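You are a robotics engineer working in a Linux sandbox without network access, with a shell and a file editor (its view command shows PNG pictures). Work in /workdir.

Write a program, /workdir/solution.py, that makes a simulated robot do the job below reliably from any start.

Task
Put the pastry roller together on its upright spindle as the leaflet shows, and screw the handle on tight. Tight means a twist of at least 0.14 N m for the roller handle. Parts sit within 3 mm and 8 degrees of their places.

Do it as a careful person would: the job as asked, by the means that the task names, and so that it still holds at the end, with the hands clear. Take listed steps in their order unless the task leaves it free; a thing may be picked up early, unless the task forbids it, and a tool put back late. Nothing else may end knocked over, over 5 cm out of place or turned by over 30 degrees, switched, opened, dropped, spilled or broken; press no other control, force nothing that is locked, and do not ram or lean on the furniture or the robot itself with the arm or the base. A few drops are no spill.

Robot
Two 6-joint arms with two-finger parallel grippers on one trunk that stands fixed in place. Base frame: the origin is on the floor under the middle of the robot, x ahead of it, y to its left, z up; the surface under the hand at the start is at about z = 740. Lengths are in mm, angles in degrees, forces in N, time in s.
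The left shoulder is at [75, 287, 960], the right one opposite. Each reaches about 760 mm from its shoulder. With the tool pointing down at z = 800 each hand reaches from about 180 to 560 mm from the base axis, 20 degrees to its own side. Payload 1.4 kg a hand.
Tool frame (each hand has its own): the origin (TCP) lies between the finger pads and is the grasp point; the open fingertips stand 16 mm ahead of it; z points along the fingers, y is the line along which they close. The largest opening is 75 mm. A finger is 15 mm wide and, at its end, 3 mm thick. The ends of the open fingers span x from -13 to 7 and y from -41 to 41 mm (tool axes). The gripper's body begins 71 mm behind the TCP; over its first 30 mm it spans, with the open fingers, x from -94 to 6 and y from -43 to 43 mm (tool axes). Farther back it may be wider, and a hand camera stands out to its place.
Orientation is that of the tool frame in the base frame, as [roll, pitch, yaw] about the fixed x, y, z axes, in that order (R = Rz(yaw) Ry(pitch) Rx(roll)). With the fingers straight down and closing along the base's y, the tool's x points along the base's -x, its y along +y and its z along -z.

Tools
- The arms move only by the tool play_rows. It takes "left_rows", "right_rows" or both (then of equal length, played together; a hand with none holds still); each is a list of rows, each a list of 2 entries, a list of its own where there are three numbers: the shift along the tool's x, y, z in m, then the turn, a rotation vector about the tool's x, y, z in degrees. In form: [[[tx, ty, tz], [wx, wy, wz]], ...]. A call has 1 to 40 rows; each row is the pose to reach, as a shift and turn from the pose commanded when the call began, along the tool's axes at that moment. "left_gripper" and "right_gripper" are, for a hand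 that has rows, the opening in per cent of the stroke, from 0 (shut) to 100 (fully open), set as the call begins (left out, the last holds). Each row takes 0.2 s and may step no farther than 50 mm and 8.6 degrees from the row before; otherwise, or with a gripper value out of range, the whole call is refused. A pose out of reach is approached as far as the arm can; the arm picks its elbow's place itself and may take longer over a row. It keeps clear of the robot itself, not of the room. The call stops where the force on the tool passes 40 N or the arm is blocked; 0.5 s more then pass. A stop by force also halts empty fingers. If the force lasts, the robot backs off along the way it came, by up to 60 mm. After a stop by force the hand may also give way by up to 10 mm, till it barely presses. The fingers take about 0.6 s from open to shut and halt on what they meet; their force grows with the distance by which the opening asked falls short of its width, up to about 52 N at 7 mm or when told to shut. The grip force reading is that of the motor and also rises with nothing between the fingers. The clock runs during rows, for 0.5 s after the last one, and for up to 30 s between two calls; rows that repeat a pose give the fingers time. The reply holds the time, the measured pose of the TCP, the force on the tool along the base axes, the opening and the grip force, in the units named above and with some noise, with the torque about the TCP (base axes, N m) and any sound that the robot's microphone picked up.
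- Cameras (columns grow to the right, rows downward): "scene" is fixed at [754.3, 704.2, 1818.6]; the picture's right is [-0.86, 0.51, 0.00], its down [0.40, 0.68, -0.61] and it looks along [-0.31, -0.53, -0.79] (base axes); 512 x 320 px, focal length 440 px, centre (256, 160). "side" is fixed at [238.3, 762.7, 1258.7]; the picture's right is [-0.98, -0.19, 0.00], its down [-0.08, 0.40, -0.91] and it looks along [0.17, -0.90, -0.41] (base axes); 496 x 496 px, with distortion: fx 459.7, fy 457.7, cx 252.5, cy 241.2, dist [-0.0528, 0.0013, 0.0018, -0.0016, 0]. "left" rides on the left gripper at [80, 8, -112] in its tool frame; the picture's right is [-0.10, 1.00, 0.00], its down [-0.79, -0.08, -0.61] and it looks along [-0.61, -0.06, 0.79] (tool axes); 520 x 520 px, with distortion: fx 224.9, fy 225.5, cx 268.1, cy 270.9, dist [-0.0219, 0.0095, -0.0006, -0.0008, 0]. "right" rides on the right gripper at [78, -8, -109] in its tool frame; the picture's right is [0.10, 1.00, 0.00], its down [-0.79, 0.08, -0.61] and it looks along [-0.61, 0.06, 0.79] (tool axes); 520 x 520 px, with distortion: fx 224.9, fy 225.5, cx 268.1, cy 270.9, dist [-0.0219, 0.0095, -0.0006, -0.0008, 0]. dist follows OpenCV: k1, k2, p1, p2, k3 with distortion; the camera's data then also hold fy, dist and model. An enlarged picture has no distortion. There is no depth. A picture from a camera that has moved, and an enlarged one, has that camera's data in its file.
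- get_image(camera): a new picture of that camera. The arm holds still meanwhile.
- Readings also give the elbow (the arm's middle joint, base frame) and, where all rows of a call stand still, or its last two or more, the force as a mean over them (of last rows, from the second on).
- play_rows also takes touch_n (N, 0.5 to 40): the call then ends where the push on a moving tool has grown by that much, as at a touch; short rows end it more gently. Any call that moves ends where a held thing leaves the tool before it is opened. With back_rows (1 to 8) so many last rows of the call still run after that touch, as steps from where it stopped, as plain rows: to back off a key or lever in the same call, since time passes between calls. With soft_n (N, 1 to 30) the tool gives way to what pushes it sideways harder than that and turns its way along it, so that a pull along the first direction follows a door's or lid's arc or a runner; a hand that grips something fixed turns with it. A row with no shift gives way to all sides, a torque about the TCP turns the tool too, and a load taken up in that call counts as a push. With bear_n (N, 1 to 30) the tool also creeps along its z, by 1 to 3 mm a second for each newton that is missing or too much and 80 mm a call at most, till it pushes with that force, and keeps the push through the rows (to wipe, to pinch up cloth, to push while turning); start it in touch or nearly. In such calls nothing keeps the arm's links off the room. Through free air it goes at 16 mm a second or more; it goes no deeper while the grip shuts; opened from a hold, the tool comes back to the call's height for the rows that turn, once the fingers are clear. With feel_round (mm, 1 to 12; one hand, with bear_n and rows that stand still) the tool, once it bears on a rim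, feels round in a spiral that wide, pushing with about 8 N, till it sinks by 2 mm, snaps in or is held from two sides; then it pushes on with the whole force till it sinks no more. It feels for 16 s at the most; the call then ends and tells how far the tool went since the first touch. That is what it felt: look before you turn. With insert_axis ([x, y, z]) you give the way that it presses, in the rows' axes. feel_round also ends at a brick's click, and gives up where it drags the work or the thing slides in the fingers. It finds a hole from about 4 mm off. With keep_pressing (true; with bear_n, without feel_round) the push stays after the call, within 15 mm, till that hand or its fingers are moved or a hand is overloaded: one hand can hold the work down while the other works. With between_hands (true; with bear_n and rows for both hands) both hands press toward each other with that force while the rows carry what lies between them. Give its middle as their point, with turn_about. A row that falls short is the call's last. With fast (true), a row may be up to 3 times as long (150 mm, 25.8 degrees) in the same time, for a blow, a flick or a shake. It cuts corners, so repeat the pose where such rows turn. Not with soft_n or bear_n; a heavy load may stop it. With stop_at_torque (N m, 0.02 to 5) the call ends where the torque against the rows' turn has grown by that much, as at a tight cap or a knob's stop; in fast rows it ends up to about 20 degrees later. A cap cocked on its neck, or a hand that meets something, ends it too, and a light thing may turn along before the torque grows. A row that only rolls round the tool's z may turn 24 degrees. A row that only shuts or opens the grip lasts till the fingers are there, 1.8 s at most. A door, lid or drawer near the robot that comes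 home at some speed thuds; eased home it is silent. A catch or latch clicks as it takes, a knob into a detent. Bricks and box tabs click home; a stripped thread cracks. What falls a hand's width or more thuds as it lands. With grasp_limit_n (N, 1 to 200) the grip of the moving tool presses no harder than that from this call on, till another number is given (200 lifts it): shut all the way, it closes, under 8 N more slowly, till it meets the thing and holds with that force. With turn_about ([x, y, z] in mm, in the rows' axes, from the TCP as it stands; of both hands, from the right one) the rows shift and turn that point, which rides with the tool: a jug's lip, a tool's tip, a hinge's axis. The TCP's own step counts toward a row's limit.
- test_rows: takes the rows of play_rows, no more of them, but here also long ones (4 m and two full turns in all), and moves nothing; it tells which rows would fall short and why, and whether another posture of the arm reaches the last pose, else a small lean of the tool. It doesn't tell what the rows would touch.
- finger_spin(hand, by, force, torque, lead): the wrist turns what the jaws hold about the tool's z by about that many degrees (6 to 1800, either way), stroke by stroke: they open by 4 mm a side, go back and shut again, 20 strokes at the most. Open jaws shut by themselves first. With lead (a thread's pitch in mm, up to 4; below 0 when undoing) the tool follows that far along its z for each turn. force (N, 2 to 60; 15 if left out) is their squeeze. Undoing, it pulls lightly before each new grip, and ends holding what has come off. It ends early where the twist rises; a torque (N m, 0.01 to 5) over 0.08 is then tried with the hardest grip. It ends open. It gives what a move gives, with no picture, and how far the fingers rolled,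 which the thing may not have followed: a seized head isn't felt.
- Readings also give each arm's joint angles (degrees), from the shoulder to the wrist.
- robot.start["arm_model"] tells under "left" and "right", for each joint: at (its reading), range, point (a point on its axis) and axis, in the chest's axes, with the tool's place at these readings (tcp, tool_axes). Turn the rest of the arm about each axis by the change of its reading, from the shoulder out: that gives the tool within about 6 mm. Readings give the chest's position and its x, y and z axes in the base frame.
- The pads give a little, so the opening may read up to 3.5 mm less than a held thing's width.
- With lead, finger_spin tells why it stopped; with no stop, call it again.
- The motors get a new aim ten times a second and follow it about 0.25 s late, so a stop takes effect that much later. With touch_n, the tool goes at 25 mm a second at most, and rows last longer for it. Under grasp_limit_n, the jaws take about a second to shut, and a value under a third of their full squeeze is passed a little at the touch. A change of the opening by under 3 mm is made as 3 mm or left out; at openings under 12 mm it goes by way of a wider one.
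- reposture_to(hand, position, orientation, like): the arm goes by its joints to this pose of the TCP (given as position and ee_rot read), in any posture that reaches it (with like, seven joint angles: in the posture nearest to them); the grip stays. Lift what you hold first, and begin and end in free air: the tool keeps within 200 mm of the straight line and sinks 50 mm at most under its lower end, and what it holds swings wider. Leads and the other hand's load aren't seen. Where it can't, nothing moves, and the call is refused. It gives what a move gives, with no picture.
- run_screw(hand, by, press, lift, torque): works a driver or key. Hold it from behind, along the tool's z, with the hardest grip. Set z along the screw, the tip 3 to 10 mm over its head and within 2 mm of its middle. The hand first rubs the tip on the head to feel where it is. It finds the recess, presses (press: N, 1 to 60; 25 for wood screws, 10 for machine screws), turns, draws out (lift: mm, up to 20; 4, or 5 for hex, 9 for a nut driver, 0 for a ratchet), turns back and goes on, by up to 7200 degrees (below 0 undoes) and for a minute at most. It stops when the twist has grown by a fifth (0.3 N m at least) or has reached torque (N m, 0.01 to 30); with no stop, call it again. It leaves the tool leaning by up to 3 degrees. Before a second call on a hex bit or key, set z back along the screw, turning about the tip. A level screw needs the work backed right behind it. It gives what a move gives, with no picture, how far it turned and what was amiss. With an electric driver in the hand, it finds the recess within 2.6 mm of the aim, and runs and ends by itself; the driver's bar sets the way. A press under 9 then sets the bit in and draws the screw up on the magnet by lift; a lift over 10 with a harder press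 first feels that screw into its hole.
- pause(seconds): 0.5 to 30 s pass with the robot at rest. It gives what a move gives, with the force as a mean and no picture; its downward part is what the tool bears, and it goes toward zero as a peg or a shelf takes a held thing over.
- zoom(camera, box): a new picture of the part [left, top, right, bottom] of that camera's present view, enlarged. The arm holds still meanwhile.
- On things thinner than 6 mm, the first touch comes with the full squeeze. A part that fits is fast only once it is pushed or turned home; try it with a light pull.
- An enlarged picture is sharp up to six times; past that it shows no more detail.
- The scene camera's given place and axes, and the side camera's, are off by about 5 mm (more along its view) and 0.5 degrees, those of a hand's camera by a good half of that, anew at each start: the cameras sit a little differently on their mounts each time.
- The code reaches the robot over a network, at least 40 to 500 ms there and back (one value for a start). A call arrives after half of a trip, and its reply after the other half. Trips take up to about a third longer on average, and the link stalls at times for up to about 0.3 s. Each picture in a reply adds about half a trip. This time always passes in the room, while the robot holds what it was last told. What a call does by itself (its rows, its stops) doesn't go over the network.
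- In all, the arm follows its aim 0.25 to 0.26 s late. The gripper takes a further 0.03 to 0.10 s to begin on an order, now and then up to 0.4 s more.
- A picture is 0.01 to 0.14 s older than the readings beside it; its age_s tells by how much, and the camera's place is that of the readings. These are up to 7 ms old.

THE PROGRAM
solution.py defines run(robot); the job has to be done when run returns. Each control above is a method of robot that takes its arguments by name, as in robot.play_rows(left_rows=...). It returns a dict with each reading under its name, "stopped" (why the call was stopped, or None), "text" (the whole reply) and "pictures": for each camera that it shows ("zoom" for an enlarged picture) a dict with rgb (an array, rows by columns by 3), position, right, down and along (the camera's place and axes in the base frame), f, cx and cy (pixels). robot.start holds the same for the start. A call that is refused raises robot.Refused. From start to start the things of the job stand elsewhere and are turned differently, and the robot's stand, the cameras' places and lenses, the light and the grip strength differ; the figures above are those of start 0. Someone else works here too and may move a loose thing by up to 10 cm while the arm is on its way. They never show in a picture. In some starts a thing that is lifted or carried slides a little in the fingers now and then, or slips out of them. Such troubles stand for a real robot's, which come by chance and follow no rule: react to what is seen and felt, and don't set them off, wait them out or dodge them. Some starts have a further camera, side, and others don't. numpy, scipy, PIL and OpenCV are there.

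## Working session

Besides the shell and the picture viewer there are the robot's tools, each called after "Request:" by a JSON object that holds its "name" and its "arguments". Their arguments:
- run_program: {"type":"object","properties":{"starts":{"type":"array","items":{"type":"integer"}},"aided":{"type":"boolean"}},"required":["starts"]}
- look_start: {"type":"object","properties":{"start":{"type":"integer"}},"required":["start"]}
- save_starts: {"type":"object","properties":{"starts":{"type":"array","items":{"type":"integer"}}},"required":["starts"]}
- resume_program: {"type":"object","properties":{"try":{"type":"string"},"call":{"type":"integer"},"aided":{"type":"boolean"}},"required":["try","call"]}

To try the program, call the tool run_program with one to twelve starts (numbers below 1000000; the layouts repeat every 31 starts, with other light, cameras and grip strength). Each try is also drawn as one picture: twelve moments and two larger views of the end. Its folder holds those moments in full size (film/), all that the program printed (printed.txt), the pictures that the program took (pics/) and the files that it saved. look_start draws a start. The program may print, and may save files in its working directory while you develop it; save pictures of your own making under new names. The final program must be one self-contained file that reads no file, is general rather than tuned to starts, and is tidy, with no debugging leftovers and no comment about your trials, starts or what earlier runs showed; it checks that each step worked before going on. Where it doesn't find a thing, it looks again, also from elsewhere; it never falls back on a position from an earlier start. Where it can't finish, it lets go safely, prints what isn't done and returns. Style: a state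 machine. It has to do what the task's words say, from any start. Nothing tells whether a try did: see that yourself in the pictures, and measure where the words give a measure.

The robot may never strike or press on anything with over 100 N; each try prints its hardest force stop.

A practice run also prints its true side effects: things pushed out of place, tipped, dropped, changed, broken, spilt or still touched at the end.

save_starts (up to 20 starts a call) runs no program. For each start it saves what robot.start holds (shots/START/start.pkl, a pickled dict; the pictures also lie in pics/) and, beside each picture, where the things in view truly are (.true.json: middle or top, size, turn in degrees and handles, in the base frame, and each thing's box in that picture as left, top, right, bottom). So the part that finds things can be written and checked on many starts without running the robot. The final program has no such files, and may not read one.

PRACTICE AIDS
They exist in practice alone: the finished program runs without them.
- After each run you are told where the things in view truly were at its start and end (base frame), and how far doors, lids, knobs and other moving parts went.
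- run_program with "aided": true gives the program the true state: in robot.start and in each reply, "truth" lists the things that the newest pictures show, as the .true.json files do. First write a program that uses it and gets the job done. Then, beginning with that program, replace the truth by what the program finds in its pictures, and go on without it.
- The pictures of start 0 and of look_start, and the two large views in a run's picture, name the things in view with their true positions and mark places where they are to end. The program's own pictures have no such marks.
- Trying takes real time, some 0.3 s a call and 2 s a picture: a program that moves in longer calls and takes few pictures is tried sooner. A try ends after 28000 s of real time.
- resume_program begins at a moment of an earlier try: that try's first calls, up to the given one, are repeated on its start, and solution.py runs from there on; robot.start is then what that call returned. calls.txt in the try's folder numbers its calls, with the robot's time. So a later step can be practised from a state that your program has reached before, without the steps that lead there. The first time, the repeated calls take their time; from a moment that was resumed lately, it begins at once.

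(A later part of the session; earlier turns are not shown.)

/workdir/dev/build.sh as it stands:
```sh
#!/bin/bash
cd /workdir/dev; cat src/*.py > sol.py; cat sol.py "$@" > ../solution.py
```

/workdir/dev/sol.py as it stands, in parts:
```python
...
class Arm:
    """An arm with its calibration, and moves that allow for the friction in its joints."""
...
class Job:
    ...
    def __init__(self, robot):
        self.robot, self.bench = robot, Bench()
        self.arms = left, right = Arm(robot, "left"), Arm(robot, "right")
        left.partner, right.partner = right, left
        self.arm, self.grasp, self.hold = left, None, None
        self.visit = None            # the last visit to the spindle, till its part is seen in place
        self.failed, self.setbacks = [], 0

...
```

```bash
cd /workdir/dev; python - <<'E'
p='src/g_job.py'; s=open(p).read()
s=s.replace('''        self.arms = left, right = Arm(robot, "left"), Arm(robot, "right")
''','''        left, right = Arm(robot, "left"), Arm(robot, "right")
        self.arms = [left, right]
''')
open(p,'w').write(s)
E
./build.sh spy.py; python -m pyflakes sol.py 2>&1 | head; python -c "import ast;ast.parse(open('../solution.py').read())"; cat t14.py | head -60
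```

```text
python3.13: No module named pyflakes
from common import *
from sol import *
import types,time
np.set_printoptions(precision=0,suppress=True,linewidth=200)
KN={k.name:k for k in (CRIMPER,SPIKED,LONG,SHORT,COLLAR,HANDLE)}
class R:
    Refused=KeyError
import sys
for s in (map(int,sys.argv[1:]) if len(sys.argv)>1 else range(31)):
    T=truth(s); sp=[t for t in T if 'spindle' in t['name']]
    if not sp:
        P=[t for c in('scene','side') for t in find_things(View(load(s)['pictures'][c])) if t.kind is PLATE]
        if not P: continue
        sp=[dict(centre=P[0].point,yaw=wrap(heading(P[0].axis)+90,180)-90)]
    rob=R(); rob.start=load(s); j=Job(rob); b=j.bench
    b.plate=Thing(PLATE,np.r_[sp[0]['centre'][:2],744.],level_direction(sp[0]['yaw']))
    b.things=[Thing(KN[t['name']],np.array(t['centre'],float),level_direction(t['yaw']+180) if 'handle' in t['name'] else UP) for t in T if t['name'] in KN]
    L=(b.grid-b.plate.point)@turn([0,0,sp[0]['yaw']+90]); b.bare=(L[...,0]>-240)&((L[...,0]<225)|(abs(L[...,1])>260))&(L[...,1]>-520)&~((L[...,1]>325)&(L[...,0]<100)&(L[...,0]>-180))
    b.chart([]); out=[]; t0=time.time(); rows=0
    for a in j.arms:
        a.q=PARKED.copy(); a.aim_known=True
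        def mv(path,a=a,**k):
            global rows,tl; rows+=len(path); a.q=path[-1]
        a.move=mv
    _t=j.travel; tl=[]
    def trv(g):
        t=time.time(); _t(g); tl.append(time.time()-t)
    j.travel=trv
    try:
      for kind in LEAFLET:
        th=[t for t in b.things if t.kind is kind]
        if not th: out.append('?'); b.stack.append(kind); continue
        for k in range(4):
            g=plan_grasp(b,j.arms,th,[])
            if g is None: out.append('NONE'+str(th[0].point)); break
            j.use(g.arm); a=g.arm; a.gap=g.gap; j.travel(g.pose(HOVER)); room=room_for(b,g); j.hold=h=Hold.of(g.thing,g.pose()); b.things.remove(g.thing); a.gap=2*kind.radius
            out.append(f"{a.name[0]}{np.degrees(np.arctan2(-g.axes[2,0],-g.axes[2,2])):.0f}"+('' if room>8 else f'({room:.0f})')+('*' if g.yaw is None else ''))
            if g.yaw is not None:
                j.travel(h.standing(b.on_spindle(TIP+32),g.yaw)); j.hold=None; a.gap=g.gap
                p=h.standing(b.on_spindle(max(b.top+4,TIP-76)),g.yaw); a.q=a.joints_for((p[0]-58*level_direction(g.yaw)+8*UP,p[1])); break
            p=plan_spot(b,a,h); j.travel((p[0]+HOVER*UP,p[1])); j.hold=None; th=[h.thing(p)]; b.things+=th
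        b.stack.append(kind)
    except Setback as e: out.append(str(e))
    print(s,*out,'rows',rows,f'{time.time()-t0:.0f}s route max {max(tl):.1f} med {np.median(tl):.2f}')
```

Request:
{"name": "run_program", "arguments": {"starts": [0,5,11,17,19,29], "aided": true}}

```text
start 0: the program ran to its end; ended at 916 s after 428 calls; force stops 0; side effects: none; picture: runs/027_start0/film.png
truly, at the start (base frame, mm): crimping wheel middle [302.0, -81.0, 746.0], turned -143.0 degrees; long spacer middle [345.0, 32.0, 749.0], turned 100.0 degrees; spiked wheel middle [570.0, -32.0, 746.0], turned -45.0 degrees; short spacer middle [312.0, -226.0, 745.0], turned -35.0 degrees; spiked wheel middle [523.0, 67.0, 746.0], turned -76.0 degrees; short spacer middle [478.0, -103.0, 745.0], turned -49.0 degrees; spiked wheel middle [303.0, 110.0, 746.0], turned -160.0 degrees; long spacer middle [565.0, -103.0, 749.0], turned 113.0 degrees; crimping wheel middle [441.0, 155.0, 746.0], turned -119.0 degrees; end collar middle [327.0, -286.0, 744.0], turned 49.0 degrees; roller handle middle [395.0, -223.0, 754.0], turned -113.0 degrees; roller spindle middle [434.0, -31.0, 853.0], turned -94.0 degrees; long card divider middle [417.0, 302.0, 766.0], turned -4.0 degrees; short card divider middle [420.0, 338.0, 766.0], turned -4.0 degrees; divider stand middle [421.0, 356.0, 750.0], turned -94.0 degrees; short card divider middle [422.0, 374.0, 766.0], turned -4.0 degrees
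truly, at the end (base frame, mm): crimping wheel middle [455.0, 224.0, 746.0], turned -140.0 degrees; long spacer middle [345.0, 32.0, 749.0], turned 100.0 degrees; spiked wheel middle [570.0, -32.0, 746.0], turned -45.0 degrees; short spacer middle [312.0, -226.0, 745.0], turned -35.0 degrees; spiked wheel middle [523.0, 67.0, 746.0], turned -76.0 degrees; short spacer middle [478.0, -103.0, 745.0], turned -49.0 degrees; spiked wheel middle [303.0, 110.0, 746.0], turned -160.0 degrees; long spacer middle [565.0, -103.0, 749.0], turned 113.0 degrees; crimping wheel middle [412.0, 137.0, 746.0], turned -173.0 degrees; end collar middle [327.0, -286.0, 744.0], turned 49.0 degrees; roller handle middle [395.0, -223.0, 754.0], turned -113.0 degrees; long card divider middle [417.0, 302.0, 766.0], turned -4.0 degrees; short card divider middle [420.0, 338.0, 766.0], turned -4.0 degrees; short card divider middle [422.0, 374.0, 766.0], turned -4.0 degrees; short card divider middle [425.0, 410.0, 766.0], turned -4.0 degrees; divider stand middle [421.0, 356.0, 750.0], turned -94.0 degrees
Setback: the fingers stand 0.0 mm apart and hold no crimping wheel.
Setback: the fingers stand 0.0 mm apart and hold no crimping wheel.
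Setback: the crimping wheel does not go over the spindle's tip.
Setback: the crimping wheel did not come over the spindle's tip.
Setback: the crimping wheel does not show where it was seen.
Setback: the left arm can't reach that way.
Setback: the left arm can't reach that way.
Setback: the left arm can't reach that way.
Setback: the fingers stand 0.0 mm apart and hold no crimping wheel.
Setback: the left arm can't reach that way.
Setback: the left arm can't reach that way.
Setback: the left arm can't reach that way.
Setback: the left arm can't reach that way.
Not done: the crimping wheel is not on; the long spacer is not on; the spiked wheel is not on; the short spacer is not on; the spiked wheel is not on; the short spacer is not on; the spiked wheel is not on; the long spacer is not on; the crimping wheel is not on; the end collar is not on; the roller handle is not on; the handle is not tight.

start 5: the program ran to its end; ended at 988 s after 395 calls; force stops 0; side effects: none; picture: runs/027_start5/film.png
truly, at the start (base frame, mm): crimping wheel middle [492.0, 142.0, 746.0], turned -177.0 degrees; long spacer middle [296.0, -103.0, 749.0], turned 42.0 degrees; spiked wheel middle [451.0, 245.0, 746.0], turned 22.0 degrees; short spacer middle [573.0, -219.0, 745.0], turned -175.0 degrees; spiked wheel middle [606.0, 170.0, 746.0], turned 79.0 degrees; short spacer middle [659.0, -84.0, 745.0], turned 130.0 degrees; spiked wheel middle [377.0, 95.0, 746.0], turned 1.0 degrees; long spacer middle [689.0, -28.0, 749.0], turned -37.0 degrees; crimping wheel middle [377.0, -70.0, 746.0], turned -102.0 degrees; end collar middle [583.0, 39.0, 744.0], turned -83.0 degrees; roller handle middle [484.0, -179.0, 754.0], turned 9.0 degrees; roller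 spindle middle [501.0, 4.0, 853.0], turned -89.0 degrees; long card divider middle [456.0, 334.0, 766.0], turned 1.0 degrees; short card divider middle [455.0, 370.0, 766.0], turned 1.0 degrees; divider stand middle [455.0, 388.0, 750.0], turned -89.0 degrees; short card divider middle [454.0, 406.0, 766.0], turned 1.0 degrees
truly, at the end (base frame, mm): crimping wheel middle [501.0, 4.0, 829.0], turned 166.0 degrees; long spacer middle [501.0, 4.0, 844.0], turned 124.0 degrees; spiked wheel middle [502.0, 4.0, 859.0], turned -8.0 degrees; short spacer middle [502.0, 4.0, 870.0], turned -152.0 degrees; spiked wheel middle [501.0, 4.0, 902.0], turned 54.0 degrees; short spacer middle [501.0, 4.0, 891.0], turned 141.0 degrees; spiked wheel middle [501.0, 4.0, 881.0], turned 12.0 degrees; long spacer middle [501.0, 4.0, 917.0], turned -32.0 degrees; crimping wheel middle [501.0, 4.0, 932.0], turned -123.0 degrees; end collar middle [501.0, 4.0, 943.0], turned -49.0 degrees; roller handle middle [501.0, 4.0, 987.0], turned -149.0 degrees; long card divider middle [456.0, 334.0, 766.0], turned 1.0 degrees; short card divider middle [455.0, 370.0, 766.0], turned 1.0 degrees; short card divider middle [454.0, 406.0, 766.0], turned 1.0 degrees; divider stand middle [455.0, 388.0, 750.0], turned -89.0 degrees; short card divider middle [454.0, 442.0, 766.0], turned 1.0 degrees
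The roller is assembled and its handle is tight.

start 11: the program ran to its end; ended at 1087 s after 422 calls; force stops 0; side effects: none; picture: runs/027_start11/film.png
truly, at the start (base frame, mm): crimping wheel middle [357.0, -156.0, 746.0], turned 74.0 degrees; long spacer middle [578.0, 103.0, 749.0], turned -37.0 degrees; spiked wheel middle [489.0, 111.0, 746.0], turned 152.0 degrees; short spacer middle [331.0, -11.0, 745.0], turned -21.0 degrees; spiked wheel middle [549.0, 222.0, 746.0], turned 126.0 degrees; short spacer middle [384.0, 71.0, 745.0], turned -147.0 degrees; spiked wheel middle [285.0, 181.0, 746.0], turned -50.0 degrees; long spacer middle [596.0, -86.0, 749.0], turned -10.0 degrees; crimping wheel middle [267.0, 71.0, 746.0], turned -151.0 degrees; end collar middle [304.0, -85.0, 744.0], turned -157.0 degrees; roller handle middle [535.0, -177.0, 754.0], turned 158.0 degrees; roller spindle middle [452.0, -20.0, 853.0], turned -87.0 degrees; long card divider middle [395.0, 308.0, 766.0], turned 3.0 degrees; short card divider middle [393.0, 344.0, 766.0], turned 3.0 degrees; divider stand middle [392.0, 362.0, 750.0], turned -87.0 degrees; short card divider middle [392.0, 380.0, 766.0], turned 3.0 degrees
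truly, at the end (base frame, mm): crimping wheel middle [451.0, -20.0, 829.0], turned 78.0 degrees; long spacer middle [451.0, -20.0, 844.0], turned -59.0 degrees; spiked wheel middle [451.0, -20.0, 859.0], turned 132.0 degrees; short spacer middle [452.0, -20.0, 870.0], turned -43.0 degrees; spiked wheel middle [451.0, -20.0, 881.0], turned 89.0 degrees; short spacer middle [451.0, -20.0, 891.0], turned -156.0 degrees; spiked wheel middle [451.0, -20.0, 902.0], turned -84.0 degrees; long spacer middle [452.0, -20.0, 917.0], turned -5.0 degrees; crimping wheel middle [452.0, -20.0, 932.0], turned 133.0 degrees; end collar middle [451.0, -20.0, 943.0], turned 163.0 degrees; roller handle middle [452.0, -20.0, 987.0], turned -148.0 degrees; long card divider middle [395.0, 308.0, 766.0], turned 3.0 degrees; short card divider middle [393.0, 344.0, 766.0], turned 3.0 degrees; short card divider middle [392.0, 380.0, 766.0], turned 3.0 degrees; short card divider middle [390.0, 416.0, 766.0], turned 3.0 degrees; divider stand middle [392.0, 362.0, 750.0], turned -87.0 degrees
Setback: the spindle's tip does not show.
Setback: the spindle's tip does not show.
The roller is assembled and its handle is tight.

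start 17: the program ran to its end; ended at 4530 s after 1274 calls; force stops 0; side effects: none; picture: runs/027_start17/film.png
truly, at the start (base frame, mm): crimping wheel middle [250.0, 94.0, 746.0], turned 27.0 degrees; long spacer middle [206.0, -119.0, 749.0], turned 24.0 degrees; spiked wheel middle [249.0, -26.0, 746.0], turned -179.0 degrees; short spacer middle [511.0, -132.0, 745.0], turned 21.0 degrees; spiked wheel middle [254.0, 195.0, 746.0], turned 167.0 degrees; short spacer middle [309.0, -18.0, 745.0], turned 17.0 degrees; spiked wheel middle [404.0, 223.0, 746.0], turned 121.0 degrees; long spacer middle [460.0, -28.0, 749.0], turned -177.0 degrees; crimping wheel middle [428.0, 121.0, 746.0], turned 13.0 degrees; end collar middle [312.0, -134.0, 744.0], turned -92.0 degrees; roller handle middle [285.0, -214.0, 754.0], turned 113.0 degrees; roller spindle middle [384.0, -42.0, 853.0], turned -88.0 degrees; long card divider middle [333.0, 287.0, 766.0], turned 2.0 degrees; short card divider middle [332.0, 323.0, 766.0], turned 2.0 degrees; short card divider middle [331.0, 359.0, 766.0], turned 2.0 degrees; divider stand middle [332.0, 341.0, 750.0], turned -88.0 degrees
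truly, at the end (base frame, mm): crimping wheel middle [384.0, -43.0, 829.0], turned -3.0 degrees; long spacer middle [206.0, -119.0, 749.0], turned 24.0 degrees; spiked wheel middle [384.0, -42.0, 859.0], turned 164.0 degrees; short spacer middle [383.0, -42.0, 870.0], turned -38.0 degrees; spiked wheel middle [383.0, -42.0, 881.0], turned 137.0 degrees; short spacer middle [309.0, -18.0, 745.0], turned 17.0 degrees; spiked wheel middle [434.0, 224.0, 746.0], turned 122.0 degrees; long spacer middle [384.0, -42.0, 844.0], turned -103.0 degrees; crimping wheel middle [399.0, 130.0, 746.0], turned 16.0 degrees; end collar middle [312.0, -134.0, 744.0], turned -92.0 degrees; roller handle middle [285.0, -214.0, 754.0], turned 113.0 degrees; short card divider middle [332.0, 323.0, 766.0], turned 2.0 degrees; long card divider middle [333.0, 287.0, 766.0], turned 2.0 degrees; short card divider middle [331.0, 359.0, 766.0], turned 2.0 degrees; short card divider middle [330.0, 395.0, 766.0], turned 2.0 degrees; divider stand middle [332.0, 341.0, 750.0], turned -88.0 degrees
Setback: the spindle's tip does not show.
Setback: the spindle's tip does not show.
Setback: the right arm finds no clear way.
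Setback: the long spacer does not show on the stack.
Setback: the long spacer does not show on the stack.
Setback: the spindle's tip does not show.
Setback: the spindle's tip does not show.
Setback: the spindle's tip does not show.
Setback: the spindle's tip does not show.
Setback: the right arm was held up: a pose was out of its reach.
Not done: the short spacer is not on; the spiked wheel is not on; the long spacer is not on; the crimping wheel is not on; the end collar is not on; the roller handle is not on; the handle is not tight.

start 19: the program ran to its end; ended at 460 s after 207 calls; force stops 0; side effects: none; picture: runs/027_start19/film.png
truly, at the start (base frame, mm): crimping wheel middle [300.0, -97.0, 746.0], turned -7.0 degrees; long spacer middle [414.0, -336.0, 749.0], turned -120.0 degrees; spiked wheel middle [256.0, 121.0, 746.0], turned -140.0 degrees; short spacer middle [478.0, -322.0, 745.0], turned -20.0 degrees; spiked wheel middle [225.0, -221.0, 746.0], turned -133.0 degrees; short spacer middle [470.0, -419.0, 745.0], turned 158.0 degrees; spiked wheel middle [520.0, -50.0, 746.0], turned -92.0 degrees; long spacer middle [313.0, -221.0, 749.0], turned -79.0 degrees; crimping wheel middle [479.0, -208.0, 746.0], turned 45.0 degrees; end collar middle [400.0, 11.0, 744.0], turned -96.0 degrees; roller handle middle [282.0, 23.0, 754.0], turned -143.0 degrees; roller spindle middle [381.0, -129.0, 853.0], turned -93.0 degrees; short card divider middle [361.0, 311.0, 766.0], turned -3.0 degrees; short card divider middle [359.0, 275.0, 766.0], turned -3.0 degrees; short card divider middle [358.0, 239.0, 766.0], turned -3.0 degrees; long card divider middle [356.0, 203.0, 766.0], turned -3.0 degrees
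truly, at the end (base frame, mm): crimping wheel middle [300.0, -97.0, 746.0], turned -7.0 degrees; long spacer middle [380.0, -130.0, 844.0], turned -86.0 degrees; spiked wheel middle [380.0, -130.0, 859.0], turned -176.0 degrees; short spacer middle [380.0, -130.0, 892.0], turned 9.0 degrees; spiked wheel middle [225.0, -221.0, 746.0], turned -133.0 degrees; short spacer middle [380.0, -130.0, 870.0], turned -158.0 degrees; spiked wheel middle [380.0, -130.0, 881.0], turned -122.0 degrees; long spacer middle [313.0, -221.0, 749.0], turned -79.0 degrees; crimping wheel middle [380.0, -130.0, 829.0], turned 60.0 degrees; end collar middle [400.0, 11.0, 744.0], turned -96.0 degrees; roller handle middle [282.0, 23.0, 754.0], turned -143.0 degrees; roller spindle middle [380.0, -130.0, 853.0], turned -93.0 degrees; short card divider middle [361.0, 311.0, 766.0], turned -3.0 degrees; short card divider middle [359.0, 275.0, 766.0], turned -3.0 degrees; short card divider middle [358.0, 239.0, 766.0], turned -3.0 degrees; long card divider middle [356.0, 203.0, 766.0], turned -3.0 degrees
Setback: the short spacer does not show where it was seen.
Setback: the right arm was held up: a pose was out of its reach.
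Setback: it found no way there; nothing moved.
Setback: it found no way there; nothing moved.
Setback: it found no way there; nothing moved.
Setback: it found no way there; nothing moved.
Setback: it found no way there; nothing moved.
Setback: it found no way there; nothing moved.
Setback: it found no way there; nothing moved.
Setback: it found no way there; nothing moved.
Setback: it found no way there; nothing moved.
Setback: it found no way there; nothing moved.
Setback: it found no way there; nothing moved.
While drawing clear: it found no way there; nothing moved.
Not done: the spiked wheel is not on; the long spacer is not on; the crimping wheel is not on; the end collar is not on; the roller handle is not on; the handle is not tight.

start 29: the program ran to its end; ended at 811 s after 387 calls; force stops 1, the hardest at 144 N; side effects: none; picture: runs/027_start29/film.png
truly, at the start (base frame, mm): crimping wheel middle [224.0, 65.0, 746.0], turned -57.0 degrees; long spacer middle [371.0, -205.0, 749.0], turned 168.0 degrees; spiked wheel middle [301.0, 148.0, 746.0], turned 167.0 degrees; short spacer middle [530.0, -212.0, 745.0], turned -12.0 degrees; spiked wheel middle [458.0, 238.0, 746.0], turned -24.0 degrees; short spacer middle [505.0, 89.0, 745.0], turned 171.0 degrees; spiked wheel middle [274.0, -38.0, 746.0], turned 129.0 degrees; long spacer middle [354.0, -109.0, 749.0], turned -151.0 degrees; crimping wheel middle [196.0, 203.0, 746.0], turned 69.0 degrees; end collar middle [177.0, -168.0, 744.0], turned 162.0 degrees; roller handle middle [295.0, -207.0, 754.0], turned 118.0 degrees; roller spindle middle [375.0, -2.0, 853.0], turned -90.0 degrees; long card divider middle [335.0, 329.0, 766.0], turned 0.0 degrees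; short card divider middle [335.0, 365.0, 766.0], turned 0.0 degrees; short card divider middle [335.0, 401.0, 766.0], turned 0.0 degrees; divider stand middle [335.0, 383.0, 750.0], turned -90.0 degrees
truly, at the end (base frame, mm): crimping wheel middle [375.0, -2.0, 829.0], turned 14.0 degrees; long spacer middle [375.0, -2.0, 844.0], turned -166.0 degrees; spiked wheel middle [376.0, -2.0, 902.0], turned 146.0 degrees; short spacer middle [375.0, -2.0, 870.0], turned 17.0 degrees; spiked wheel middle [375.0, -2.0, 859.0], turned -58.0 degrees; short spacer middle [375.0, -2.0, 891.0], turned 153.0 degrees; spiked wheel middle [375.0, -2.0, 881.0], turned 145.0 degrees; long spacer middle [376.0, -1.0, 917.0], turned -141.0 degrees; crimping wheel middle [196.0, 203.0, 746.0], turned 69.0 degrees; end collar middle [177.0, -168.0, 744.0], turned 162.0 degrees; roller handle middle [295.0, -207.0, 754.0], turned 118.0 degrees; long card divider middle [335.0, 329.0, 766.0], turned 0.0 degrees; short card divider middle [335.0, 365.0, 766.0], turned 0.0 degrees; divider stand middle [335.0, 383.0, 750.0], turned -90.0 degrees; short card divider middle [335.0, 401.0, 766.0], turned 0.0 degrees; roller spindle middle [375.0, -2.0, 853.0], turned -90.0 degrees
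Setback: the crimping wheel does not show where it was seen.
Setback: the crimping wheel does not show where it was seen.
Setback: the crimping wheel does not show where it was seen.
Setback: the crimping wheel does not show where it was seen.
Setback: the crimping wheel does not show where it was seen.
Setback: the right arm was held up: a pose was out of its reach.
Setback: the right arm was held up: a pose was out of its reach.
Setback: the right arm was held up: a pose was out of its reach.
Setback: the right arm was held up: a pose was out of its reach.
Setback: the right arm was held up: a pose was out of its reach.
Setback: the right arm was held up: a pose was out of its reach.
Setback: the right arm was held up: a pose was out of its reach.
Setback: the right arm was held up: a pose was out of its reach.
While drawing clear: the right arm was held up: a pose was out of its reach.
Not done: the crimping wheel is not on; the end collar is not on; the roller handle is not on; the handle is not tight.
```

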